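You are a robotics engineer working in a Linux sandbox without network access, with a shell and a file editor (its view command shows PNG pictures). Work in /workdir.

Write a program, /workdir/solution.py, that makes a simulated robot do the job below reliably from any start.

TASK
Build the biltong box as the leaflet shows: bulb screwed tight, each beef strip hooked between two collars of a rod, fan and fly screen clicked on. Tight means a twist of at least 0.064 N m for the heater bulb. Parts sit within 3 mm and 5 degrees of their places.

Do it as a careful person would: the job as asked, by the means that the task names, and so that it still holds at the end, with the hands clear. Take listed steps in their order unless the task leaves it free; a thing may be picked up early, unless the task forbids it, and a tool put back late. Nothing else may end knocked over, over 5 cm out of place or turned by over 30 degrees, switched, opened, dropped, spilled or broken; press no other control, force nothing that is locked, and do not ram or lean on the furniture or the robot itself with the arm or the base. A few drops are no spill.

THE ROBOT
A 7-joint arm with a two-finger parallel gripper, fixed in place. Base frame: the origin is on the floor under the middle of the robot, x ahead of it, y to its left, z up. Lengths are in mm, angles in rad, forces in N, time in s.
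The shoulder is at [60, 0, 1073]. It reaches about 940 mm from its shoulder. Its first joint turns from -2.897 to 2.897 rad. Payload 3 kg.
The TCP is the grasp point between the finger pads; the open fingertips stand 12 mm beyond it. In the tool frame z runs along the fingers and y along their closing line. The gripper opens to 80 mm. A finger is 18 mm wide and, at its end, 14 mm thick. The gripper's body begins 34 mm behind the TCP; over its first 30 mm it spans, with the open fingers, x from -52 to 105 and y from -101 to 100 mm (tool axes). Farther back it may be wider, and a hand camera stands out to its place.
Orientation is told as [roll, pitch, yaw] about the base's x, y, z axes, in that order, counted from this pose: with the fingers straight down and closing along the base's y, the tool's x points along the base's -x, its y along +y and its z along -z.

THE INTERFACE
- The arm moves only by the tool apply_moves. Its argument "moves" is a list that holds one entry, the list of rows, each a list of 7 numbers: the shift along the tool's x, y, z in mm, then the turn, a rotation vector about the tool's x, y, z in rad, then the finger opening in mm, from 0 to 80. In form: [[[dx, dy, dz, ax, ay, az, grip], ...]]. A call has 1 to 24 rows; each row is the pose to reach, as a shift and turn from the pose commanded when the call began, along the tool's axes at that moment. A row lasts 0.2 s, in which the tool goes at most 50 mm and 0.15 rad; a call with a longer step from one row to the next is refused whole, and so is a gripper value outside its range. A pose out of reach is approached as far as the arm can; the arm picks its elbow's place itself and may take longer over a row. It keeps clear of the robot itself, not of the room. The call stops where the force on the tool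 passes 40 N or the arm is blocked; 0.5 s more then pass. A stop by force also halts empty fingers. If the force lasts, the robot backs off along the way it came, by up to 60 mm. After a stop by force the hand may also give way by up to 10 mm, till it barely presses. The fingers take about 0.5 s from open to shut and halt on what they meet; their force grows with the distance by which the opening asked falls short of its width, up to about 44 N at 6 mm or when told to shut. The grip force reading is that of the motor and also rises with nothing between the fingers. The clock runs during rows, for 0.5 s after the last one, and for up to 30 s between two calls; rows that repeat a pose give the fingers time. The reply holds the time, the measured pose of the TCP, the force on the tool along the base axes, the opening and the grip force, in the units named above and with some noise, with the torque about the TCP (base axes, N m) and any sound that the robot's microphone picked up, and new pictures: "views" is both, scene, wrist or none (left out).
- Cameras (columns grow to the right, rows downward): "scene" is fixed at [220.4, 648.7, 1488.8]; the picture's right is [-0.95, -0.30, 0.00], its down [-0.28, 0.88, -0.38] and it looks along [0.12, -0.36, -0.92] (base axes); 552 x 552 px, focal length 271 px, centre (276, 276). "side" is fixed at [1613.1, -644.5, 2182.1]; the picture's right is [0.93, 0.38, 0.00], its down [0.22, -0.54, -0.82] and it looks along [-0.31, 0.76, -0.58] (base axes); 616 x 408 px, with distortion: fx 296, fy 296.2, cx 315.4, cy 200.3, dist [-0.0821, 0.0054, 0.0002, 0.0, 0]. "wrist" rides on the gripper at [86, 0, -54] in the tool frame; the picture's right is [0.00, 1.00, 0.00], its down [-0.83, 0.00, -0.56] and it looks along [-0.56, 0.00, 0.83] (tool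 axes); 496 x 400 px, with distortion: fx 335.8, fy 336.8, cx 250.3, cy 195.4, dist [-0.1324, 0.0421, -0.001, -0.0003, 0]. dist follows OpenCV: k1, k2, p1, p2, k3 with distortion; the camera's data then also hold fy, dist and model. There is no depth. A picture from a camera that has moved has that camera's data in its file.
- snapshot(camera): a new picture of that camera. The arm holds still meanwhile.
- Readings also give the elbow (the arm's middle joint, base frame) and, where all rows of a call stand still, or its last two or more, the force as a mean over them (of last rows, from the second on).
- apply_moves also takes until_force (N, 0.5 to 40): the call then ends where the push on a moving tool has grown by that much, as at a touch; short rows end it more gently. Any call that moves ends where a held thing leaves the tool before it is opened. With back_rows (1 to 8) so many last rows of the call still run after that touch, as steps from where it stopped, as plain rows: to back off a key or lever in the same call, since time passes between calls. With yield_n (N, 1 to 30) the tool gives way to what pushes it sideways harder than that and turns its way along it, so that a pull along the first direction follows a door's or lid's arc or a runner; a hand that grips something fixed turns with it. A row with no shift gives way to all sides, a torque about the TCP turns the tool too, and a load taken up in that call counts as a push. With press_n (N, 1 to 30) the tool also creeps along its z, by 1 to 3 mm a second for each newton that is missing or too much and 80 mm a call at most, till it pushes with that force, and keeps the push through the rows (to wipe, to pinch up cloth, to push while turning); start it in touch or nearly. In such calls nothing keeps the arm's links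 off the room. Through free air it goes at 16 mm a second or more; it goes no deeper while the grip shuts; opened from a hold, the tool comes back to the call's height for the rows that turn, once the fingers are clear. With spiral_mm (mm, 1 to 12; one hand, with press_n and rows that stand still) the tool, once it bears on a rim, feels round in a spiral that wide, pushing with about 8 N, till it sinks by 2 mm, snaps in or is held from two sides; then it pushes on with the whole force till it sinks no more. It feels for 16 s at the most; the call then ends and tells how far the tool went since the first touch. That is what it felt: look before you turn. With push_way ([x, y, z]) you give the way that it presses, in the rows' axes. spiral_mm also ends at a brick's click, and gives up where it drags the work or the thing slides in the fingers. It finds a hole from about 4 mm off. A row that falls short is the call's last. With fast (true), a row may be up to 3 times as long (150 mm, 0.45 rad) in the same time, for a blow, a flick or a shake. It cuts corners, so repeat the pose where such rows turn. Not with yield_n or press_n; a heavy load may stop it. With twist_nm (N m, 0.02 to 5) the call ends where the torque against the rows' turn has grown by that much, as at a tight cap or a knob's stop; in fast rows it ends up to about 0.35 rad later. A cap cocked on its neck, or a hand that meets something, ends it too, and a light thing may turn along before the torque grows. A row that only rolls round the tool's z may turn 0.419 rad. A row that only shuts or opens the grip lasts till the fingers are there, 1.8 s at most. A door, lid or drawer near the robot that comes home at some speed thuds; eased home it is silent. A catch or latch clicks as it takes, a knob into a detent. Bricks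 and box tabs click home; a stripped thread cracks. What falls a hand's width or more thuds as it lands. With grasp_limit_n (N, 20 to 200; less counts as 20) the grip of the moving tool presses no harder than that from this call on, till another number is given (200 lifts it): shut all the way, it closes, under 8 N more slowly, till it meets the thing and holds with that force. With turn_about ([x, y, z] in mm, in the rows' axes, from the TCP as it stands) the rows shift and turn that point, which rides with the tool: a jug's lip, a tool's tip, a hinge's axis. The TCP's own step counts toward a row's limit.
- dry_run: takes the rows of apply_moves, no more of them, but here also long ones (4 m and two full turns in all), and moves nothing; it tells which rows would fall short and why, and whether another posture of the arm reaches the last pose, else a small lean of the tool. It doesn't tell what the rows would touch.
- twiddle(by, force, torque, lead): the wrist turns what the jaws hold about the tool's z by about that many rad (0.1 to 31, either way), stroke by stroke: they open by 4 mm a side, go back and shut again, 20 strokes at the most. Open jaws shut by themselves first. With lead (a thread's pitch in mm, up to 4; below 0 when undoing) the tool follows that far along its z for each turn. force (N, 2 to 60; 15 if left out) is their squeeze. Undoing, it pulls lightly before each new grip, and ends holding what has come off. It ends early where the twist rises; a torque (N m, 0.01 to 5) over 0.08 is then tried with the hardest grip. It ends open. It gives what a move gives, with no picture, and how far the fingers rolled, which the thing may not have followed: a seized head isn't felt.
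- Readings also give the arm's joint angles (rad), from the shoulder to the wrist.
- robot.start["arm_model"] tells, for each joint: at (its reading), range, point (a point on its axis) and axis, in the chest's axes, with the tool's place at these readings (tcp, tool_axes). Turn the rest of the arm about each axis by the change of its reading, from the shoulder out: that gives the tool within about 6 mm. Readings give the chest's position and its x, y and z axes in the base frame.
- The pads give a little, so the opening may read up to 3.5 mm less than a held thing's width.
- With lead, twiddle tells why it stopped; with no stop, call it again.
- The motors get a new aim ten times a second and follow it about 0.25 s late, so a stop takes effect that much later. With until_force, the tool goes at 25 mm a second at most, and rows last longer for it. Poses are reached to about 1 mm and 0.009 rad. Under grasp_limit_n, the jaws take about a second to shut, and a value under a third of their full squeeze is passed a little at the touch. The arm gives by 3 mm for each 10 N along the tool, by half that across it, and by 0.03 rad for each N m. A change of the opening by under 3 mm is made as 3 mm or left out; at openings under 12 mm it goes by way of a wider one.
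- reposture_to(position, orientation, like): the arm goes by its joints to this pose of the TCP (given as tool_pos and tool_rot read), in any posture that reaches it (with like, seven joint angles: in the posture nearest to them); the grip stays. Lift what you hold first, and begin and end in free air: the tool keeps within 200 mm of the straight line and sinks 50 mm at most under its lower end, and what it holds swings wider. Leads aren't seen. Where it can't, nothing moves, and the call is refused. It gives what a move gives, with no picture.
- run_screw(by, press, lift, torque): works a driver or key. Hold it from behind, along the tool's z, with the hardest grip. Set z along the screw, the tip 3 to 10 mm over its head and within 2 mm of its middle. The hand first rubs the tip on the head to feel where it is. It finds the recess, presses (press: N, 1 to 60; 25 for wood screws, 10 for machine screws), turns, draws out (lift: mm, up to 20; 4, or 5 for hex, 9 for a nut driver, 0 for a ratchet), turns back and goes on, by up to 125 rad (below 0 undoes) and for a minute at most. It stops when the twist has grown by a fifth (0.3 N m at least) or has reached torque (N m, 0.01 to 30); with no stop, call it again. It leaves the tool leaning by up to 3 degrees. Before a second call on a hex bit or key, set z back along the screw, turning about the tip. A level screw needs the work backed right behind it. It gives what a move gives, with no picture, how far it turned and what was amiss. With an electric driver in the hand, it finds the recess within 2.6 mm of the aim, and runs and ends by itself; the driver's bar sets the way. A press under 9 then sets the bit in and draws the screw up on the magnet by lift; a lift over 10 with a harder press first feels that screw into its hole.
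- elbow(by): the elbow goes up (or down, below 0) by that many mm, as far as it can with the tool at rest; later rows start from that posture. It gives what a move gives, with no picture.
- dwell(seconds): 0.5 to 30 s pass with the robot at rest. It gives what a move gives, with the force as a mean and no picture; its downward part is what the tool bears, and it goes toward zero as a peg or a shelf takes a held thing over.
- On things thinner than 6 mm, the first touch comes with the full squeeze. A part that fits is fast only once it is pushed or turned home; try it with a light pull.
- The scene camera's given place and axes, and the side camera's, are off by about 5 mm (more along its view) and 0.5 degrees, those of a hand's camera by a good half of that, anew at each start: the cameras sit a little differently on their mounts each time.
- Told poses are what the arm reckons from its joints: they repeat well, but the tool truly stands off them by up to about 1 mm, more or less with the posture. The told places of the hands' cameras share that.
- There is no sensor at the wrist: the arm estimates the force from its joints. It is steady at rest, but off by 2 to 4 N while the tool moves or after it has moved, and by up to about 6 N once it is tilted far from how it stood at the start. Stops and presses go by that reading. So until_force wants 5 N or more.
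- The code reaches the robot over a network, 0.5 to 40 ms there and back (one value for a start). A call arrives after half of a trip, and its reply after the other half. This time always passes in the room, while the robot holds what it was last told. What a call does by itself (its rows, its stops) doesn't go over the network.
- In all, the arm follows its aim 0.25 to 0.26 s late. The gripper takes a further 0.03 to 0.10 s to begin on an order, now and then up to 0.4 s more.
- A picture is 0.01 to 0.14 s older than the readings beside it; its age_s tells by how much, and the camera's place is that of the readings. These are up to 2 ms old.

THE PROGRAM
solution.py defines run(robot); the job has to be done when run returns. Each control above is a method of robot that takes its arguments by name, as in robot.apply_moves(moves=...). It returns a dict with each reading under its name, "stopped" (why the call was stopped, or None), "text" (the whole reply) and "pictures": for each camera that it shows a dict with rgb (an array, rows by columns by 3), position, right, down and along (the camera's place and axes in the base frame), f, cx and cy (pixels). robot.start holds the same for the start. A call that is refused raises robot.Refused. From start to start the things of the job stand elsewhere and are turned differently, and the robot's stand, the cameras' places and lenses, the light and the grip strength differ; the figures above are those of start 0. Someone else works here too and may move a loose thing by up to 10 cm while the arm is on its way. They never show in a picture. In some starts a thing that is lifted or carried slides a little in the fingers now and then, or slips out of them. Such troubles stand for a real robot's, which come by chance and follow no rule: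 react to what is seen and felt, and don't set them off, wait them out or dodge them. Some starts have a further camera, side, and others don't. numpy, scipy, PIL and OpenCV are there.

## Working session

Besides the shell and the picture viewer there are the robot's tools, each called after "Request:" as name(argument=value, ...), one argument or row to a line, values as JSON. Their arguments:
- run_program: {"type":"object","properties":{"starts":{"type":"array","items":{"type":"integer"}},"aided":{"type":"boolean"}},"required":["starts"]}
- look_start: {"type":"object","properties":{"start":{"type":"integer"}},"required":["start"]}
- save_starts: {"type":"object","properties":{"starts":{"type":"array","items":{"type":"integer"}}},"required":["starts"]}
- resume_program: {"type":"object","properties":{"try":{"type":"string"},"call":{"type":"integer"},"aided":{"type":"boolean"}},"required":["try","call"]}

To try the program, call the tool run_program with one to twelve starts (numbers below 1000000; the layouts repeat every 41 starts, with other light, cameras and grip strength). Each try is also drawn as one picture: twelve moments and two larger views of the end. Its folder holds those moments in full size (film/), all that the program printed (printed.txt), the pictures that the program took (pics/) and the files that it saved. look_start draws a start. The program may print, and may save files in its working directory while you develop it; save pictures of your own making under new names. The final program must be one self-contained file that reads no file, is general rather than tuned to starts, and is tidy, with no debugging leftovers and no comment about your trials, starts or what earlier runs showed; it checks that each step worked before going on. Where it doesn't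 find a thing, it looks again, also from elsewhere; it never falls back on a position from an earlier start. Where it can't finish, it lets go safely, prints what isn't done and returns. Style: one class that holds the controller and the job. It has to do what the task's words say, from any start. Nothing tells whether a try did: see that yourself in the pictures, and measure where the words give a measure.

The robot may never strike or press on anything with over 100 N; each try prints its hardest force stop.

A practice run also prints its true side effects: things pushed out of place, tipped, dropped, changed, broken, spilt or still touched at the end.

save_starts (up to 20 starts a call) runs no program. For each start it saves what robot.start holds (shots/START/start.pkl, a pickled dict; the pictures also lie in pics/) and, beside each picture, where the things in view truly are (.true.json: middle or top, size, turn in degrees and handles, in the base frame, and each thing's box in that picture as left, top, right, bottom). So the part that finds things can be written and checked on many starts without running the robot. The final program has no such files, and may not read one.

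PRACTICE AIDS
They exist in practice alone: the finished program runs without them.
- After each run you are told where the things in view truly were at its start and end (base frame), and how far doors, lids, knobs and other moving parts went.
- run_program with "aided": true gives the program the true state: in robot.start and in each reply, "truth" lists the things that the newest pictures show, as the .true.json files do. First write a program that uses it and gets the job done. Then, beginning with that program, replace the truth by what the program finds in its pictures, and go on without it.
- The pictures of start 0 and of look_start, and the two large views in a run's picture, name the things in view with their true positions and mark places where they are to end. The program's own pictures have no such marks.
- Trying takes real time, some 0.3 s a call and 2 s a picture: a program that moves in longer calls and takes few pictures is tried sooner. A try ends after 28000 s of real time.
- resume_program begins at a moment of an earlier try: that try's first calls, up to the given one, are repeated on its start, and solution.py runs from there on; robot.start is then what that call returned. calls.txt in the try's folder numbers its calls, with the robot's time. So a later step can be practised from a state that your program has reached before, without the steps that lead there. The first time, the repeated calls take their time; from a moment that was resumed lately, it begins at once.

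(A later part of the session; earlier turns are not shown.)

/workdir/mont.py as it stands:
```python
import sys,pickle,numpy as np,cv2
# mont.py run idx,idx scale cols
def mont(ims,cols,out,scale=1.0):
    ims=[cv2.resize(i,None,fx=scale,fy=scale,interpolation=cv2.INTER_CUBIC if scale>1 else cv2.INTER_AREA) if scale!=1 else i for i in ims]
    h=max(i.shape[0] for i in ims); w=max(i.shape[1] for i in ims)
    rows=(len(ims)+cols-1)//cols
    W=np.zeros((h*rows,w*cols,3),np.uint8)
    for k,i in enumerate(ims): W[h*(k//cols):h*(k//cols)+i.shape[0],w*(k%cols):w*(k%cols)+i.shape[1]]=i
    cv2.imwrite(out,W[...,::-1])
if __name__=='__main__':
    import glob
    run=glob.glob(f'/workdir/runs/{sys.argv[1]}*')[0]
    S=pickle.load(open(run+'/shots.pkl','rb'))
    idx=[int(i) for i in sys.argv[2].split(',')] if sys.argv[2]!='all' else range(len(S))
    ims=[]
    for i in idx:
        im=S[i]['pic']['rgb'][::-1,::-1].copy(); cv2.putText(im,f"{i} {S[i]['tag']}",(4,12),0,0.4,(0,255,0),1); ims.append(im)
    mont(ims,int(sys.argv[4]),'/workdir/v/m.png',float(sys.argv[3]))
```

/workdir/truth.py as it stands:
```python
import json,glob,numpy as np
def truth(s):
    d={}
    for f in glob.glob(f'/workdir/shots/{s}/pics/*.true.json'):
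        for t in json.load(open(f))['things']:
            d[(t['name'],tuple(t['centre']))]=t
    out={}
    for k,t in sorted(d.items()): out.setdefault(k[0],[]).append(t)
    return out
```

```bash
cd /workdir; cat src/70_job.py
```

```text
    # ------------------------------------------------------------------ the steps of the leaflet

    def set_bulb(self):
        self.take("bulb", GRASPS["bulb"])
        self.lift()
        seat = self.bring(BULB_SEATS, 36)
        self.come_over(seat @ shift(z=135))
        self.feel(self.holding_at(seat @ shift(z=25)), 15)
        self.picture()
        self.lower_into(seat, 8, 200)
        self.release(36)
        return self.sits("bulb")

    def tighten_bulb(self):
        """Screws the bulb down in strokes short enough for the hand to stay clear of the posts."""
        grasp = hand(47.5 * Z)
        seat = min(BULB_SEATS, key=lambda s: abs(self.twist(self.place["frame"] @ s @ grasp)[0]))
        home = self.locate("frame", self.heading(self.place["frame"] @ seat @ grasp)) @ seat @ grasp
        self.grip = 36.0
        self.travel(self.hover(home, 135))
        if not self.feel(home, 15):
            raise Trouble("the hand met something on its way to the bulb")
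        stops = 0
        for _ in range(60):
            self.go(home @ spin(Z, -0.3))
            self.reply = self.robot.twiddle(by=0.58, force=15, torque=0.078, lead=2.5)
            self.resync()
            self.st("tw")
            self.grip = max(34.0, self.reply["opening"])
            stops = stops + 1 if "twist" in (self.reply["stopped"] or "") else 0
            if stops == 3 or self.reply["stopped"] and not stops:
                break
        self.go(home)
        self.jaws(44)
        self.feel(self.hover(home, 45), 15)
        self.goal = self.place["bulb"] = home @ inverse(grasp) @ shift(z=-6.5)
        return self.sits("bulb") and stops == 3

    def right_plate(self):
        """Rests the plate on the lid's ring to take it anew with the hand upright."""
        upright = hand(17.5 * Z, yaw_of(inverse(self.held) @ pose(turn=FINGERS_DOWN)))
        lid = self.locate("lid", self.azimuth(self.place["lid"][:3, 3]), 0.0, 260.0)
        rest = min((lid @ pose(28 * Z, Z * k * np.pi / 6) for k in range(12)),
                   key=lambda where: self.strain(where @ upright, 22) + self.strain(self.holding_at(where), 22))
        self.come_over(rest @ shift(z=35))
        self.lower_into(rest, 6, 83)
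        self.origin = rest
        self.unload()
        self.jaws(22)
        self.go(shift(z=4) @ self.aim, rest @ shift(z=4) @ upright)
        if not self.grasp("plate", rest, upright):
            raise Trouble("the plate could not be taken anew")
        self.lift()

    def frame_trouble(self, frame):
        """How hard it is to get at the plate, and at the seats of panels and strips, with the frame at this pose."""
        if any(self.stretch(frame @ seat @ hand((147 + ENTRIES["hook"]) * Z)) > STRETCH for seat in STRIP_SEATS):
            return np.inf
        total = self.best_grasp("plate", self.place["plate"], GRASPS["plate"], 22)[0] if "plate" in self.place else 0.0
        for kind, _, side in PANELS:
            if total < np.inf:
                total += self.cheapest(GRASPS[kind], lambda g: self.best_seat(kind, either_way(side), g, 16)[0])[0]
        return total

    def set_frame_right(self):
        """Slides the frame to where there is room to work, if it has to."""
        for _ in range(3):
            self.grip = 80.0
            frame = self.locate("frame", self.azimuth(self.place["frame"][:3, 3]))
            goal = self.plan_shove("frame", self.frame_trouble)[1]
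            if goal is None:
                break
            self.shove("frame", goal, "frame", frame)

    def lay_plate(self):
        seats = either_way(shift(z=74.5))
        self.set_frame_right()
        self.take("plate", GRASPS["plate"])
        self.lift()
        if self.best_seat("plate", seats, inverse(self.held), 22)[0] > REGRASP:
            self.right_plate()
        seat = self.bring(seats, 22, back=20.0, height=420.0)
        self.come_over(seat @ shift(z=160))
        self.feel(self.holding_at(seat @ shift(z=14)), 15)
        self.lower_into(seat, 4.5, 83)
        self.release(22)
        return self.sits("plate")

    def locate_panel(self, name, slot):
        """The pose of a panel in the rack."""
        self.grip = 80.0
        for _ in range(3):
            rack = self.place["rack"]
            top = carry(rack, (0, slot, 170))
            views = self.look(top, 300, yaw_of(rack) + 90 * DEG, 55 * DEG)
            views += self.look(top, 230, self.azimuth(top) + wrap(yaw_of(rack) - self.azimuth(top), np.pi), 65 * DEG)
            seen, share = self.refit("rack", rack, views)
            if share < ENOUGH["rack"]:
                self.search("rack")
                continue
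            self.place["rack"] = seen
            where, share = max((self.refit(name, seen @ shift(y=slot) @ spin(X, lean, 12 * Z), views,
                                           (10, 2, 0, 0.03, 0, 0.02)) for lean in (0, -0.03, 0.03)), key=lambda pair: pair[1])
            if share >= ENOUGH[name]:
                return where
        raise Trouble(f"the {name} panel was not found")

    def draw_panel(self):
        """Lifts the held panel out of the rack, leaning it toward the robot where the reach needs that."""
        path, lean = [], 0.0
        for rise in (11, 22, 33, *range(50, 251, 20)):
            for _ in range(40):
                tool = self.holding_at(self.origin @ spin(X, lean, 212 * Z) @ shift(z=rise))
                if self.stretch(tool) <= STRETCH or rise <= 33:
                    break
                lean += DEG
            path.append(tool)
        self.go(*path)

    def panel_ways(self, kind, where, grasps):
        """The costs of taking a panel straight to its seat, and by way of the rack's nearest slot."""
        straight = self.best_grasp(kind, where, grasps, 18)[0]
        if straight < REGRASP:
            return straight, np.inf
        nearest = self.best_grasp(kind, self.place["rack"] @ shift(y=NEAR_SLOT), grasps, 18)[0]
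        return straight, REGRASP + nearest + self.best_grasp(kind, where, GRASPS[kind], 18)[0]

    def rack_trouble(self, panels, grasps, rack):
        """How hard it is to get at these panels with the rack at this pose."""
        total = 0.0
        for (kind, slot, _), options in sorted(zip(panels, grasps), key=lambda pair: -pair[0][1]):
            if total < np.inf:
                total += min(self.panel_ways(kind, rack @ shift(y=slot), options))
        return total

    def clear_way_for_rack(self, trouble):
        """Slides the lid aside if it stands where the rack is badly needed. Gives the pose for the rack, or None."""
        least, goal = self.plan_shove("rack", trouble)
        ideal, wanted = self.plan_shove("rack", trouble, ("lid",)) if least > 70 else (least, goal)
        if ideal < least - 25 and wanted is not None:
            swept = self.footprint("rack", wanted, between(self.place["rack"], wanted, 0.5))
            lid = self.locate("lid", self.azimuth(self.place["lid"][:3, 3]), 0.0, 260.0)
            aside = self.plan_shove("lid", lambda _: 10 * max(0.0, 8 - self.gap(swept, self.place.keys() - {"lid"})))[1]
            if aside is not None:
                self.shove("lid", aside, "lid", lid)
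                goal = self.plan_shove("rack", trouble)[1]
        return goal

    def take_panel(self, index):
        """Draws a panel out of the rack, which is first slid within reach. False if it must be taken anew."""
        (name, slot, _), *rest = panels = self.panels[index:]
        self.place.pop(name, None)
        self.stock_rack(panels)
        grasps = [self.seated(kind, either_way(side), 16) for kind, _, side in panels]
        for chances in (2, 1, 0):
            where = self.locate_panel(name, slot)
            goal = self.clear_way_for_rack(partial(self.rack_trouble, panels, grasps)) if chances else None
            if goal is None:
                break
            self.shove("rack", goal, name, where)
        straight, detour = self.panel_ways(name, where, grasps[0])
        grasp = self.choose(name, where, grasps[0] if straight <= detour else GRASPS[name], 18)
        self.travel(shift(z=33) @ where @ grasp)
        if not self.grasp(name, where, grasp):
            raise Trouble(f"the {name} panel could not be picked up")
        self.draw_panel()
        self.stock_rack(rest)
        return straight <= detour

    def slide_in_panel(self, index):
        name, _, side = self.panels[index]
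        if not self.take_panel(index):
            self.origin, self.panels[index] = self.place["rack"] @ shift(y=NEAR_SLOT), (name, NEAR_SLOT, side)
            self.put_back()
            self.take_panel(index)
        self.slide_down(self.bring(either_way(side), 14, back=70.0), 200)
        self.release(16)
        return self.sits(name)

    def stock_rack(self, panels):
        """Notes which panels stand in the rack."""
        self.shapes["rack"] = rack_model(panels)
        self.bulk["rack"] = rack_bulk(panels)

    def lay_rod(self, seat):
        seats = either_way(seat)
        if "rod" not in self.place and self.spare_rods:
            self.place["rod"] = self.place["cradle"] @ self.spare_rods.pop(0)
        self.take("rod", GRASPS["rod"])
        goal = self.plan_shove("cradle", lambda cradle: sum(
            self.best_grasp("rod", cradle @ rod, GRASPS["rod"], 19)[0] for rod in self.spare_rods))[1]
        if goal is not None:
            self.drag("cradle", goal)
            self.origin = self.aim @ self.held
        self.lift()
        rolled = [self.held @ spin(X, roll * DEG, ROD_HEIGHT * Z) for roll in range(-36, 37, 3)]
        held = self.cheapest([(abs(held[1, 2]) / DEG * 0.5, held) for held in rolled],
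                             lambda held: self.best_seat("rod", seats, inverse(held), 16)[0])[1]
        if held is not None:
            self.origin, self.held = self.holding_at(self.origin) @ held, held
        seat = self.bring(seats, 16)
        self.come_over(seat @ shift(z=32))
        self.lower_into(seat, 7, 99)
        self.release(16)
        return self.sits("rod")

    def hang_strip(self, index):
        seats, free = [STRIP_SEATS[index]], (6, 3, 0.5, 0.05, 0.02, 0.05)
        grasps = self.seated("hook", seats, 20)
        self.place.pop("hook", None)
        self.grip = 80.0
        where = self.place["stand"] @ shift(x=37 * index - 92.5)
        views = self.look(carry(where, 130 * Z), 200, yaw_of(where) - 60 * DEG, 50 * DEG)
        for first in (True, False):
            where, share = max((self.refit("hook", way, views, free) for way in either_way(where)),
                               key=lambda pair: pair[1])
            grasp = self.choose("hook", where, grasps, 24)
            self.travel(self.within_reach(where @ grasp @ shift(z=-60)))
            if first:
                views.append(self.picture())
        if share < ENOUGH["hook"]:
            self.search("stand")
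            raise Trouble("the strip was not at its place")
        if not self.grasp("hook", where, grasp):
            raise Trouble("the strip could not be picked up")
        self.unhook(self.origin)
        seat = self.bring(seats, 20)
        self.come_over(seat @ shift(y=15, z=ENTRIES["hook"]))
        self.hook_on(seat)
        self.release(20)
        return self.sits("hook")

    def put_on_lid(self):
        self.grip = 80.0
        self.locate("frame", self.azimuth(self.place["frame"][:3, 3]))
        seats = either_way(shift(z=216))
        self.take("lid", self.seated("lid", seats, 66))
        self.lift()
        seat = self.goal = self.place["frame"] @ self.best_seat("lid", seats, inverse(self.held), 66)[1]
        self.come_over(seat @ shift(z=14))
        self.lower_into(seat, 3.5, 100)
        self.release(72)
        if not self.sits("lid"):
            return False
        self.place["lid"], self.ceiling = seat, 300.0
        return True

    def over_vent(self, height):
        """Looks at the lid and gives the pose at this height over its middle."""
        heading = self.azimuth(self.place["lid"][:3, 3])
        return pose(carry(self.locate("lid", heading, 25.0, 150.0), height * Z), Z * heading)

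    def set_on_vent(self, name):
        self.take(name, GRASPS[name])
        self.lift()
        self.snaps = 0
        seat = self.goal = self.over_vent(VENT_HEIGHTS[name])
        self.come_over(seat @ shift(z=16))
        self.lower_into(seat, 5, 200)
        self.release(72)
        return self.sits(name)

    def click_home(self, name):
        """Presses on the rim of the fan or the screen with both fingertips till it snaps in."""
        self.grip = 80.0
        top = self.over_vent(VENT_HEIGHTS[name] + self.bulk[name][0][1][2])
        self.grip = JAWS[name][1] - 16
        self.travel(top @ hand(24 * Z))
        self.feel(top @ hand(6 * Z), 6, 2)
        self.st("touch", (inverse(top) @ self.tool)[2, 3] - 12)
        while not self.snaps and self.force[2] < 36 and self.aim[2, 3] > top[2, 3] - 6:
            if not self.move(*[shift(z=-1.0) @ self.aim] * 3):
                break
        self.st("pushed", (inverse(top) @ self.tool)[2, 3] - 12)
        self.go(top @ hand(40 * Z), step=10)
        return self.snaps > 0

    # ------------------------------------------------------------------ the job

    def steps(self):
        """Each step's name, its work, the thing that it moves and the room that it fills in the frame."""
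        def panel(index, label):
            kind, _, side = PANELS[index]
            return label, partial(self.slide_in_panel, index), kind, ("frame", *np.sort(carry(side, BULK[kind][0]), axis=0))

        return [("finding the parts", self.survey, None, None),
                ("the bulb", self.set_bulb, "bulb", None), ("tightening the bulb", self.tighten_bulb, None, None),
                ("the drip plate", self.lay_plate, "plate", ("frame", (-83, -53, 24), (83, 53, 77))),
                panel(0, "end panel 1"), panel(1, "end panel 2"), panel(2, "the back panel"),
                *((f"rod {k + 1}", partial(self.lay_rod, seat), "rod", None) for k, seat in enumerate(ROD_SEATS)),
                *((f"strip {k + 1}", partial(self.hang_strip, k), "hook", None) for k in range(len(STRIP_SEATS))),
                panel(3, "the front panel"), ("the lid", self.put_on_lid, "lid", None),
                ("the fan", partial(self.set_on_vent, "fan"), "fan", ("lid", (-21, -21, 28), (21, 21, 50))),
                ("clicking the fan home", partial(self.click_home, "fan"), None, None),
                ("the fly screen", partial(self.set_on_vent, "screen"), "screen", None),
                ("clicking the fly screen home", partial(self.click_home, "screen"), None, None)]

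    def persist(self, label, work, name, room):
        """Tries a step till its check shows that it worked. False if it never does."""
        for _ in range(5):
            self.goal = None
            try:
                self.right_elbow()
                done = work() is not False
            except Trouble as trouble:
                print(f"{label}: {trouble}")
                self.trace("TROUBLE", label, trouble)
                self.clear_hand()
                done = name is not None and self.sits(name)
            if done:
                if room is not None:
                    self.built_in(*room)
                return True
        return False
```

View /workdir/start0/pics/000_scene.png

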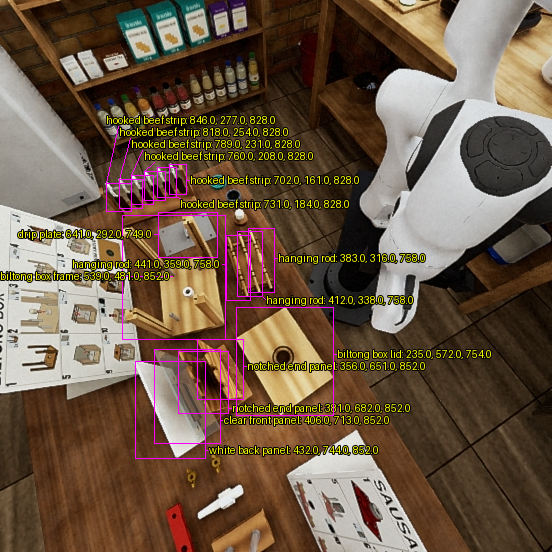

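```bash
cd /workdir; cat plan.py; cat lay.py; cat off.py; cat S; cat ed.py; ls runs/033_start4 runs/033_start7; ls runs
```

```text
from lay import *
import sys,time
def d(a,p): 
    if p is None: return None
    q=inverse(a)@p; return (round(q[0,3]),round(q[1,3]),round(np.degrees(yaw_of(q))))
def gd(g): return None if g is None else (round(np.hypot(g[0,3],g[1,3])),round(np.degrees(np.arccos(-g[2,2]))))
def study(b,L,tag):
    t0=time.time(); b.place=dict(L); b.table=740; o=[tag]
    def shove(n,tr):
        p=b.plan_shove(n,tr)[1]
        if p is not None: o.append(f'{n}{d(b.home[n],p)}'); b.place[n]=p
    shove('frame',b.frame_trouble)
    c,g=b.best_grasp('plate',L['plate'],GRASPS['plate'],22); del b.place['plate']
    o.append(f'plate {c:.0f}{gd(g)}')
    if g is not None and b.best_seat('plate',either_way(shift(z=74.5)),g,22)[0]>REGRASP:
        up=hand(17.5*Z,yaw_of(g@pose(turn=FINGERS_DOWN)))
        o.append('rest %.0f'%min(b.strain(w@up,22)+b.strain(w@g,22) for w in (L['lid']@pose(28*Z,Z*k*np.pi/6) for k in range(12))))
    for i in range(4):
        k,sl,side=PANELS[i]; b.stock_rack(PANELS[i:]); G=[b.seated(kk,either_way(se),16) for kk,_,se in PANELS[i:]]
        def sh(n,p,*a): o.append(f'{n}{d(b.home[n],p)}'); b.place[n]=p
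        b.shove=sh; b.locate=lambda n,*a: b.place[n]
        p=b.clear_way_for_rack(partial(b.rack_trouble,PANELS[i:],G))
        if p is not None: sh('rack',p)
        w=b.place['rack']@shift(y=sl); st,de=b.panel_ways(k,w,G[0])
        c,g=b.best_grasp(k,w,G[0] if st<=de else GRASPS[k],18); o.append(f'{k} {c:.0f}{gd(g)}')
        if st>de:
            w=b.place['rack']@shift(y=-60); b.stock_rack(PANELS[i+1:]); c1=b.strain(w@g,18,('rack',),33)
            b.stock_rack([(k,-60,side)]+PANELS[i+1:]); c,g=b.best_grasp(k,w,G[0],18); o.append(f'VIA {c1:.0f} {c:.0f}{gd(g)}')
        b.built_in('frame',*np.sort(carry(side,BULK[k][0]),axis=0))
        if i==2:
            rods=[shift(y=y) for y in (-36,0,36)]; C=b.place['cradle']; rods.sort(key=lambda r:-apart(C@r,b.place['frame']))
            o.append('rod %.0f'%b.best_grasp('rod',C@rods[0],GRASPS['rod'],19)[0])
            shove('cradle',lambda c:sum(b.best_grasp('rod',c@r,GRASPS['rod'],19)[0] for r in rods[1:]))
            o.append(' '.join('%.0f'%b.best_grasp('rod',b.place['cradle']@r,GRASPS['rod'],19)[0] for r in rods[1:]))
            S=max(either_way(L['stand']),key=lambda p:b.distance(p@shift(x=1)))
            o.append('hooks '+' '.join('/'.join('%.0f'%b.best_grasp('hook',w,b.seated('hook',[STRIP_SEATS[j]],20),24)[0] for w in either_way(S@shift(x=37*j-92.5))) for j in range(6)))
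    b.stock_rack([]); o.append('lid %.0f'%b.best_grasp('lid',L['lid'],b.seated('lid',either_way(shift(z=216)),66),72)[0])
    print(*o,f'{time.time()-t0:.0f}s',flush=True)
if __name__=='__main__':
    for s in map(int,sys.argv[1:]):
        b,L,ys=layout(s); study(b,L,s)
from off import *
def layout(s):
    T=truth(s); b=ctl(s)
    def away(p,loc):
        return p@spin(Z,np.pi*(abs(wrap(yaw_of(p)+loc-b.azimuth(p[:3,3])))>np.pi/2))
    W=away(tp(T['white back panel'][0]),np.pi/2)
    ys=[carry(inverse(W),t['centre'])[1] for k in('notched end panel','clear front panel','white back panel') for t in T[k]]
    H=T['hooked beef strip']; S=away(pose([*np.mean([h['centre'][:2] for h in H],0),740],Z*H[0]['yaw']*DEG),0)
    R=T['hanging rod']; C=pose([*np.mean([h['centre'][:2] for h in R],0),740],Z*R[0]['yaw']*DEG)
    return b,dict(frame=tp(T['biltong box frame'][0])@shift(y=1.5),rack=W@shift(y=np.mean(ys)),lid=tp(T['biltong box lid'][0]),plate=tp(T['drip plate'][0]),stand=S,cradle=C),ys
HALF=dict(frame=(110,80),rack=(94.5,84),lid=(110,80),plate=(83,53),stand=(120,40),cradle=(111,50))
def drawlay(b,L,extra=(),tag=''):
    im=np.full((380,380,3),255,np.uint8); az=b.azimuth(L['frame'][:3,3]); R=inverse(pose([*b.shoulder[:2],740],Z*az))
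    def px(p): q=carry(R,p); return np.c_[190-q[:,1]*.38,400-(q[:,0]-100)*.45*.38/.45-60].astype(np.int32)
    for r,c in ((803,(0,160,0)),(746,(0,0,200))):
        t=np.linspace(-1,1,60)+az; cv2.polylines(im,[px(np.c_[60+r*np.cos(t),r*np.sin(t),t])],False,c,1)
    for k,p in list(L.items())+list(extra):
        x,y=HALF[k]; col=(0,0,0) if p is L[k] else (255,0,0)
        cv2.polylines(im,[px(carry(p,[(x,y,0),(x,-y,0),(-x,-y,0),(-x,y,0)]))],True,col,1)
        if k=='rack':
            for yy,w in((-60,64),(-20,64),(20,94),(60,94)): cv2.polylines(im,[px(carry(p,[(w,yy,0),(-w,yy,0)]))],False,(200,100,0) if p is L[k] else col,1)
        if k=='frame': cv2.polylines(im,[px(carry(p,[(88,69,0),(-88,69,0)]))],False,(200,100,0),2)
    cv2.putText(im,tag,(4,14),0,.5,(0,0,0),1); return im
if __name__=='__main__':
    ims=[]
    for s in range(20):
        b,L,ys=layout(s); r=lambda p:np.linalg.norm(p[:2,3]-b.shoulder[:2]); rel=lambda p,l:np.degrees(wrap(yaw_of(p)+l-b.azimuth(p[:3,3])))
        print(s,f"rack r {r(L['rack']):.0f} rel {rel(L['rack'],np.pi/2):.0f} az {np.degrees(b.azimuth(L['rack'][:3,3])):.0f}| frame r {r(L['frame']):.0f} rel {rel(L['frame'],np.pi/2):.0f} | stand r {r(L['stand']):.0f} rel {rel(L['stand'],0):.0f} | plate r {r(L['plate']):.0f} lid r {r(L['lid']):.0f} rods r {r(L['cradle']):.0f}",np.round(ys))
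        ims.append(drawlay(b,L,tag=str(s)))
    mont(ims,5,'v/m.png')
from lib import *
import pickle,glob
from mont import mont
from truth import truth
from scipy.optimize import minimize
np.set_printoptions(precision=2,suppress=True,linewidth=170)
def fmt(p): return f"{p[:3,3].round(2)} yaw {np.degrees(yaw_of(p)):.2f} z {p[:3,2].round(4).tolist()}"
class R: pass
def ctl(start):
    r=R(); r.start=pickle.load(open(f'/workdir/shots/{start%41 if start%41<20 else 0}/start.pkl','rb')); return BiltongBox(r)
def openrun(pat):
    d=sorted(glob.glob(f'/workdir/runs/{pat}*'))[0]; st=int(d.split('start')[-1]); b=ctl(st)
    S=pickle.load(open(d+'/shots.pkl','rb')); V=[b.view_of(s['pic'],s.get('opening',80)) for s in S]
    for v,s in zip(V,S): v['tag']=s['tag']; v['shot']=s
    if 'fix' in S[-1]: b.camera_fix=S[-1]['fix']
    return b,V,st
def tp(t): return pose([*t['centre'][:2],740],Z*t['yaw']*DEG)
def draw(b,v,items,scale=2,crop=False):
    im=cv2.resize(v['rgb'].astype(np.uint8),None,fx=scale,fy=scale,interpolation=cv2.INTER_CUBIC); al=[]
    for shape,where in items:
        pts=b.visible_edges(shape,where,v)[0]
        if not len(pts): continue
        m=b.match_edges(shape,where,v,1.5); px=b.project(v,carry(where,pts)); ok=(m['weight']>0)&(np.abs(np.sum(px*m['normal'],1)-m['goal'])<0.9); al.append(px)
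        for p,o in zip(px,ok): cv2.circle(im,tuple(np.round(((p+.5)*scale-.5)*16).astype(int)),14,(0,255,0) if o else (255,0,255),-1,cv2.LINE_AA,4)
    if crop and al:
        c=(np.vstack(al).max(0)+np.vstack(al).min(0))/2*scale; x=int(np.clip(c[0]-crop/2,0,im.shape[1]-crop)); y=int(np.clip(c[1]-crop/2,0,im.shape[0]-crop)); im=im[y:y+crop,x:x+crop]
    return im[::-1,::-1].copy()
def dims(b,build,x0,where,views,free=(30,30,0,0,0,.5),span=3.0,rounds=3):
    x=np.array(x0,float)
    def score(x,w,sig):
        sh=build(*x); t=n=0
        for v in views:
            m=b.match_edges(sh,w,v,2.5)
            if m:
                r=np.sum(b.project(v,carry(w,m['points']))*m['normal'],1)-m['goal']; t+=np.sum(m['weight']*np.exp(-.5*(r/sig)**2)); n+=len(r)
        return t/max(n,1)
    for k in range(rounds):
        where,q=b.fit(build(*x),where,views,free,4)
        for i in range(len(x)):
            g=np.linspace(-1,1,13)*span/2.5**k; sc=[score(x+d*np.eye(len(x))[i],where,1.0) for d in g]; x[i]+=g[np.argmax(sc)]
    where,q=b.fit(build(*x),where,views,free,3)
    return x,where,q
def state(pat):
    p=sorted(glob.glob('/workdir/runs/'+pat))[-1]; st=int(p.split('start')[-1].split('/')[0]); b=ctl(st); b.__dict__.update(pickle.load(open(p,'rb'))); return b
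#!/usr/bin/env python3
# S run [start,..] : one line per step
import sys,glob,re
for d in sorted(glob.glob(f'/workdir/runs/{sys.argv[1]}*'),key=lambda d:int(d.split('start')[-1])):
    if len(sys.argv)>2 and d.split('start')[-1] not in sys.argv[2].split(','): continue
    print('==',d.split('/')[-1]); out=[]
    for l in open(d+'/log.txt'):
        m=re.match(r'\[(\d+) p(-?\d+)\] (.*)',l)
        if not m: continue
        t=m[3]; w=t.split()
        v=re.search(r'\[([^\]]*)\]',t); v=[float(x) for x in v[1].split()] if v and re.fullmatch(r'[-\d. e+]*',v[1]) else None
        if w[0]=='DUMP': print(' ',w[1]+'@'+m[1],' '.join(out)); out=[]
        elif w[0]=='chose': out.append(f'c{float(w[2]):.0f}')
        elif w[0]=='took': out.append('g'+re.search(r'op \S+ (\d+)',t)[1])
        elif w[0]=='sits': out.append(f'sits{w[2]}({",".join(f"{x:.0f}" for x in v)})p{m[2]}')
        elif w[0] in('seat','mouth'): out.append(f'{w[0]}{float(w[2]):.1f}')
        elif w[0] in('bottom','down','hung','touch'): out.append(f'{w[0]}{float(w[1]):.1f}')
        elif w[0]=='pushed': out.append(f'pushed{float(w[1]):.1f}/{v[2]:.0f}N')
        elif w[0]=='held':
            if abs(float(w[4]))>1.6 or abs(float(w[5]))>2.3 or float(w[3])<0.4: out.append(f'HELD({w[2]},{w[3]},{w[4]},{w[5]})p{m[2]}')
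        elif w[0]=='shove':
            if v and any(v) or 'yaw' not in t or abs(float(re.search(r'yaw (\S+)',t)[1]))>1: out.append('SHOVE '+w[1]+' '+w[2]+str(v)+(re.search(r'yaw (\S+)',t) or [0,''])[1])
        elif w[0]=='tw':
            if 'stopped' in t: out.append('tw'+re.search(r'rolled: (\S+)',t)[1])
        elif w[0] in('ELBOW','missed','TROUBLE','GAVE','NOTE','unhook','hook') and not (w[0]=='hook' and w[1]!='on'): out.append(f'<{m[1]} p{m[2]} '+t[:95].strip()+'>')
        elif w[0]=='calibrated': out.append('cal'+w[1])
        elif w[0]=='red': out.append('red'+str(v))
    if out: print('  ...',' '.join(out))
def sub(f,a,b,n=1):
    f='/workdir/src/'+f; s=open(f).read(); assert s.count(a)>=1,(f,a); open(f,'w').write(s.replace(a,b) if n==0 else s.replace(a,b,n))
def cut(f,a,b,new):
    f='/workdir/src/'+f; s=open(f).read(); i=s.index(a); j=len(s) if b is None else s.index(b,i); open(f,'w').write(s[:i]+new+s[j:])
runs/033_start4:
calls.txt
film
film.png
log.txt
pics
printed.txt
shots.pkl
solution.py
state_bulb_71.pkl
state_plate_197.pkl
state_survey_48.pkl
state_tight_140.pkl

runs/033_start7:
calls.txt
film
film.png
log.txt
pics
printed.txt
shots.pkl
solution.py
state_bulb_67.pkl
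state_panel0_226.pkl
state_plate_200.pkl
state_survey_42.pkl
state_tight_136.pkl
002_start1
003_start0
004_start0
005_start0
006_start9
007_start9
008_start1
008_start10
008_start14
008_start18
008_start3
008_start4
009_start9
010_start9
011_start9
012_start9
013_start9
014_start9
015_start9
016_start9
017_start9
018_start9
019_start9
020_start9
021_start9
022_start9
023_start9
024_start9
025_start9
026_start9
027_start9
028_start9
029_start0
029_start1
029_start2
029_start3
030_start0
030_start1
030_start2
030_start3
031_start2
032_start2
033_start1
033_start4
033_start5
033_start7
```

```bash
cd /workdir; ./S 033; tail -5 runs/033_start7/printed.txt; tail -30 runs/033_start5/log.txt | cut -c1-220
```

```text
== 033_start1
  survey@42 cal0.88 red[0.28, 0.65]
  bulb@65 c0 g16 seat-0.4 sits1.0(-0,0,-1)p17
  tight@134 tw0.314 tw0.035 tw0.0 sits0.97(-0,1,-1)p19
  plate@176 c8 g44 seat-0.1 g44 seat6.1 seat-0.5 sits0.86(0,-0,0)p26
  panel0@220 <177 p26 ELBOW [0.613, 0.129, 0.311, 1.731, -0.04, 1.288, 0.026]> SHOVE rack 56.59[-0.0, -42.0, 0.0]-8.00 c4 c2 g44 mouth0.4 mouth0.2 bottom0.3 sits0.49(0,-0,-0)p32
  panel1@244 c2 g43 bottom-0.0 sits0.59(0,-0,-1)p36
  panel2@269 c21 g44 bottom0.2 sits0.82(0,0,1)p40
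  rod0@290 c2 g44 seat-0.5 sits0.8(-1,0,-1)p44
  rod1@312 c2 g44 seat-0.2 sits0.86(-2,0,-1)p48
  rod2@348 c21 <318 p49 missed rod stopped in row 14: the force on the tool changed by as much as was asked; the comman> c21 <325 p50 missed rod stopped in row 15: the force on the tool changed by as much as was asked; the comman> c23 g43 seat-0.2 sits0.69(-2,0,-1)p54
  strip0@381 c22 c22 g44 hung-0.4 sits0.31(0,0,0)p59 sits0.87(1,0,0)p60
  strip1@410 c22 c22 g43 hung-0.8 sits0.49(1,-0,0)p65
  strip2@440 c3 c3 g43 hung-0.5 sits0.47(0,-0,-0)p70
  strip3@470 c3 c3 g43 hung-0.7 sits0.59(1,0,-0)p75
  strip4@500 c3 c3 g44 hung-0.6 sits0.45(0,-0,0)p80
  strip5@530 c3 c3 g44 hung-0.0 sits0.56(0,0,-0)p85
  panel3@554 c4 g43 bottom-0.0 sits0.75(0,-0,-0)p89
  lid@574 c1 g43 HELD(0.33,0.47,2.0,0.0)p92 seat0.8 sits0.74(1,-0,-1)p93
  fan@594 c0 g43 seat1.2 sits0.72(1,1,1)p97
  fanclick@612 touch1.3 <611 p98 NOTE None heard: snap> pushed0.2/21N
  screen@634 <613 p98 ELBOW [0.581, 0.129, 0.346, 1.731, -0.04, 1.288, 0.026]> c25 g43 seat3.5 sits0.92(-0,-0,2)p102
  screenclick@652 touch0.9 <651 p103 NOTE None heard: snap> pushed-0.4/20N
== 033_start4
  survey@48 cal0.86 red[0.62, 0.27]
  bulb@71 c0 g17 seat-0.1 sits1.0(0,0,-1)p19
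  tight@140 tw0.175 tw0.035 tw0.035 sits0.95(-0,0,-1)p21
  plate@197 SHOVE frame 52.02[0.0, 31.5, 0.0]-4.00 c0 c9 g29 seat0.1 g29 seat5.7 seat-0.7 sits0.8(-0,-0,0)p31
  ... SHOVE rack 114.73[0.0, -31.5, 0.0]-16.00 SHOVE rack 107.07[0.0, -42.0, 0.0]-12.00 c6 <290 p60 TROUBLE end panel 1 the end panel was not found> <292 p60 ELBOW [0.656, 0.161, 0.738, 1.737, -0.108, 1.285, 0.075]> <374 p87 TROUBLE end panel 1 the end panel was not found> <456 p114 TROUBLE end panel 1 the end panel was not found> <458 p114 ELBOW [0.646, 0.166, 0.756, 1.731, -0.122, 1.293, 0.082]> <540 p141 TROUBLE end panel 1 the end panel was not found> <622 p168 TROUBLE end panel 1 the end panel was not found> <623 p168 GAVE UP>
== 033_start5
  survey@51 cal0.9 red[0.56, 0.28]
  bulb@74 c0 g17 seat-0.4 sits0.97(0,0,-1)p20
  tight@145 <75 p20 ELBOW [0.497, 0.129, -0.305, 1.731, 0.04, 1.288, -0.026]> tw0.314 tw0.017 tw0.0 sits0.97(-0,1,-0)p22
  ... SHOVE frame 53.87[10.5, 31.5, 0.0]0.00 c1 <154 p23 TROUBLE the drip plate the arm was held up: it fell short> SHOVE frame 50.14[-6.88, 28.8, 0.22]-2.43 c1 <170 p26 TROUBLE the drip plate the arm was held up: it fell short> SHOVE frame 48.52[-3.58, 25.61, 0.22]1.18 c1 <186 p29 TROUBLE the drip plate the arm was held up: it fell short> SHOVE frame 47.99[-2.82, 23.22, 0.22]1.71 c1 <202 p32 TROUBLE the drip plate the arm was held up: it fell short> SHOVE frame 47.04[-2.36, 20.36, 0.22]1.50 c1 <218 p35 TROUBLE the drip plate the arm was held up: it fell short> <219 p35 GAVE UP>
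== 033_start7
  survey@42 cal0.82 red[0.23, 0.59]
  bulb@67 <43 p12 ELBOW [0.463, 0.176, 0.799, 1.728, -0.133, 1.3, 0.091]> c2 g18 seat5.3 sits0.95(-0,0,-0)p17
  tight@136 tw0.157 tw0.017 tw0.035 sits0.95(-0,-0,-1)p19
  plate@200 SHOVE frame 43.93[-21.0, 10.5, 0.0]-0.00 c0 c20 g33 <155 p22 NOTE stopped in row 4: the held thing left the tool; the commanded pose is now the measured one> <155 p22 TROUBLE the drip plate the plate slipped out of the fingers> c20 g32 seat2.9 g32 seat7.3 seat7.2 seat-0.6 sits0.84(1,1,-1)p29
  panel0@226 <201 p29 ELBOW [0.445, 0.133, 0.463, 1.742, -0.059, 1.279, 0.037]> c2 g33 bottom0.1 sits0.56(0,-0,-0)p33
  ... c2 g32 <237 p35 NOTE stopped in row 7: the held thing left the tool; the commanded pose is now the measured one> <237 p35 TROUBLE end panel 2 the end slipped out of the fingers> <239 p35 ELBOW [0.838, 0.129, 0.405, 1.74, -0.054, 1.279, 0.033]> <297 p54 TROUBLE end panel 2 the rack was not found> <355 p73 TROUBLE end panel 2 the rack was not found> <413 p92 TROUBLE end panel 2 the rack was not found> <415 p92 ELBOW [0.377, 0.15, 0.653, 1.735, -0.091, 1.286, 0.063]> <473 p111 TROUBLE end panel 2 the rack was not found> <474 p111 GAVE UP>
end panel 2: the rack was not found
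end panel 2: the rack was not found
end panel 2: the rack was not found
end panel 2: the rack was not found
GAVE UP panel1
[164 p26] chose frame 0.86 [-99. -69. 217.] yaw 90.00 z [0.0, 0.0, -1.0]
[168 p26] shoved z 228.2 F [13.2  1.6 13.4] T [ 0.05 -0.18 -0.35] op 22.0 45.0 q3 -0.06  
[170 p26] TROUBLE the drip plate the arm was held up: it fell short
[174 p27] frame 0.22 [752.75 153.67 740.22] yaw 75.71 z [0.0, -0.0, 1.0]
[177 p28] frame 0.89 [772.54 148.26 740.  ] yaw 74.19 z [0.0, 0.0, 1.0]
[177 p28] frame 0.36 [809.02 168.57 740.  ] yaw 163.62 z [0.0, 0.0, 1.0]
[177 p28] frame 0.43 [751.67 185.49 740.  ] yaw 164.04 z [0.0, 0.0, 1.0]
[180 p29] frame 0.89 [772.12 148.28 740.  ] yaw 74.16 z [0.0, 0.0, 1.0]
[180 p29] shove frame 48.52 [-3.58 25.61  0.22] yaw 1.18 z [0.0, 0.0, 1.0]
[180 p29] chose frame 0.95 [-99. -69. 217.] yaw 90.00 z [0.0, 0.0, -1.0]
[184 p29] shoved z 226.5 F [12.8  0.7 11.3] T [-0.36 -0.15 -0.6 ] op 22.0 45.5 q3 -0.06  
[186 p29] TROUBLE the drip plate the arm was held up: it fell short
[190 p30] frame 0.25 [750.23 154.14 740.22] yaw 74.83 z [0.0, 0.0, 1.0]
[193 p31] frame 0.89 [769.94 148.17 740.  ] yaw 73.63 z [0.0, 0.0, 1.0]
[193 p31] frame 0.39 [807.15 168.47 740.  ] yaw 163.56 z [0.0, 0.0, 1.0]
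[193 p31] frame 0.45 [749.42 185.49 740.  ] yaw 163.55 z [0.0, 0.0, 1.0]
[196 p32] frame 0.89 [769.58 147.98 740.  ] yaw 73.63 z [0.0, 0.0, 1.0]
[196 p32] shove frame 47.99 [-2.82 23.22  0.22] yaw 1.71 z [0.0, 0.0, 1.0]
[196 p32] chose frame 0.96 [-99. -69. 217.] yaw 90.00 z [0.0, 0.0, -1.0]
[200 p32] shoved z 225.9 F [12.8 -0.8 10.6] T [-0.27 -0.15 -0.44] op 22.0 44.4 q3 -0.05  
[202 p32] TROUBLE the drip plate the arm was held up: it fell short
[206 p33] frame 0.23 [747.22 155.37 740.22] yaw 74.85 z [-0.0, 0.0, 1.0]
[209 p34] frame 0.9 [766.84 149.01 740.  ] yaw 73.83 z [0.0, 0.0, 1.0]
[209 p34] frame 0.37 [804.32 169.69 740.  ] yaw 164.21 z [0.0, 0.0, 1.0]
[212 p35] frame 0.89 [766.72 148.42 740.  ] yaw 73.84 z [0.0, 0.0, 1.0]
[212 p35] shove frame 47.04 [-2.36 20.36  0.22] yaw 1.50 z [0.0, 0.0, 1.0]
[212 p35] chose frame 0.95 [-99. -69. 217.] yaw 90.00 z [0.0, 0.0, -1.0]
[216 p35] shoved z 225.2 F [10.7 -1.1  9. ] T [-0.05 -0.19 -0.62] op 22.0 44.7 q3 -0.05  
[218 p35] TROUBLE the drip plate the arm was held up: it fell short
[219 p35] GAVE UP
```

```bash
cd /workdir; python3 lay.py
```

```text
0 rack r 773 rel -13 az 64| frame r 680 rel -14 | stand r 747 rel 22 | plate r 650 lid r 598 rods r 488 [-120.  -80.  -40.   -0.]
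1 rack r 792 rel -6 az 69| frame r 683 rel -7 | stand r 700 rel 27 | plate r 640 lid r 614 rods r 493 [-119.  -80.  -39.    0.]
2 rack r 733 rel -42 az 76| frame r 567 rel -10 | stand r 619 rel 20 | plate r 567 lid r 535 rods r 372 [-120.  -81.  -40.    0.]
3 rack r 739 rel -34 az 67| frame r 610 rel -178 | stand r 666 rel 31 | plate r 694 lid r 557 rods r 442 [-121.  -80.  -40.    0.]
4 rack r 871 rel -51 az 74| frame r 740 rel 168 | stand r 704 rel 10 | plate r 764 lid r 736 rods r 535 [-120.  -79.  -39.    0.]
5 rack r 859 rel -24 az 26| frame r 741 rel 158 | stand r 693 rel 13 | plate r 671 lid r 704 rods r 534 [-119.  -79.  -39.    0.]
6 rack r 785 rel -48 az 64| frame r 670 rel 0 | stand r 709 rel 30 | plate r 647 lid r 578 rods r 473 [-119.  -80.  -40.    0.]
7 rack r 769 rel -28 az 70| frame r 563 rel 13 | stand r 606 rel 27 | plate r 560 lid r 534 rods r 366 [-119.  -79.  -40.   -0.]
8 rack r 676 rel -5 az 67| frame r 506 rel -1 | stand r 628 rel 30 | plate r 611 lid r 523 rods r 348 [-120.  -81.  -40.    0.]
9 rack r 649 rel 12 az 63| frame r 554 rel 0 | stand r 666 rel 40 | plate r 603 lid r 487 rods r 367 [-120.  -80.  -41.    0.]
10 rack r 653 rel -30 az -27| frame r 502 rel 5 | stand r 641 rel 35 | plate r 527 lid r 418 rods r 300 [-120.  -80.  -40.    0.]
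11 rack r 781 rel -12 az 72| frame r 583 rel -13 | stand r 650 rel 25 | plate r 674 lid r 562 rods r 422 [-120.  -80.  -40.    0.]
12 rack r 800 rel -26 az 69| frame r 616 rel -18 | stand r 630 rel 18 | plate r 584 lid r 596 rods r 424 [-120.  -80.  -40.    0.]
13 rack r 734 rel -9 az 26| frame r 573 rel -7 | stand r 589 rel 20 | plate r 546 lid r 548 rods r 351 [-119.  -79.  -40.    0.]
14 rack r 700 rel -27 az 17| frame r 493 rel 105 | stand r 639 rel 40 | plate r 534 lid r 433 rods r 297 [-120.  -80.  -40.    0.]
15 rack r 794 rel -19 az 65| frame r 594 rel -162 | stand r 683 rel 25 | plate r 619 lid r 605 rods r 405 [-120.  -79.  -39.   -0.]
16 rack r 654 rel -26 az 66| frame r 537 rel -164 | stand r 669 rel 33 | plate r 603 lid r 486 rods r 360 [-120.  -80.  -40.    0.]
17 rack r 782 rel -15 az 65| frame r 644 rel 1 | stand r 715 rel 24 | plate r 662 lid r 626 rods r 462 [-120.  -80.  -40.    0.]
18 rack r 872 rel -25 az 69| frame r 671 rel -96 | stand r 666 rel 16 | plate r 673 lid r 750 rods r 478 [-120.  -79.  -40.    0.]
19 rack r 669 rel -28 az 26| frame r 541 rel -6 | stand r 610 rel 28 | plate r 571 lid r 516 rods r 324 [-120.  -80.  -40.    0.]
```

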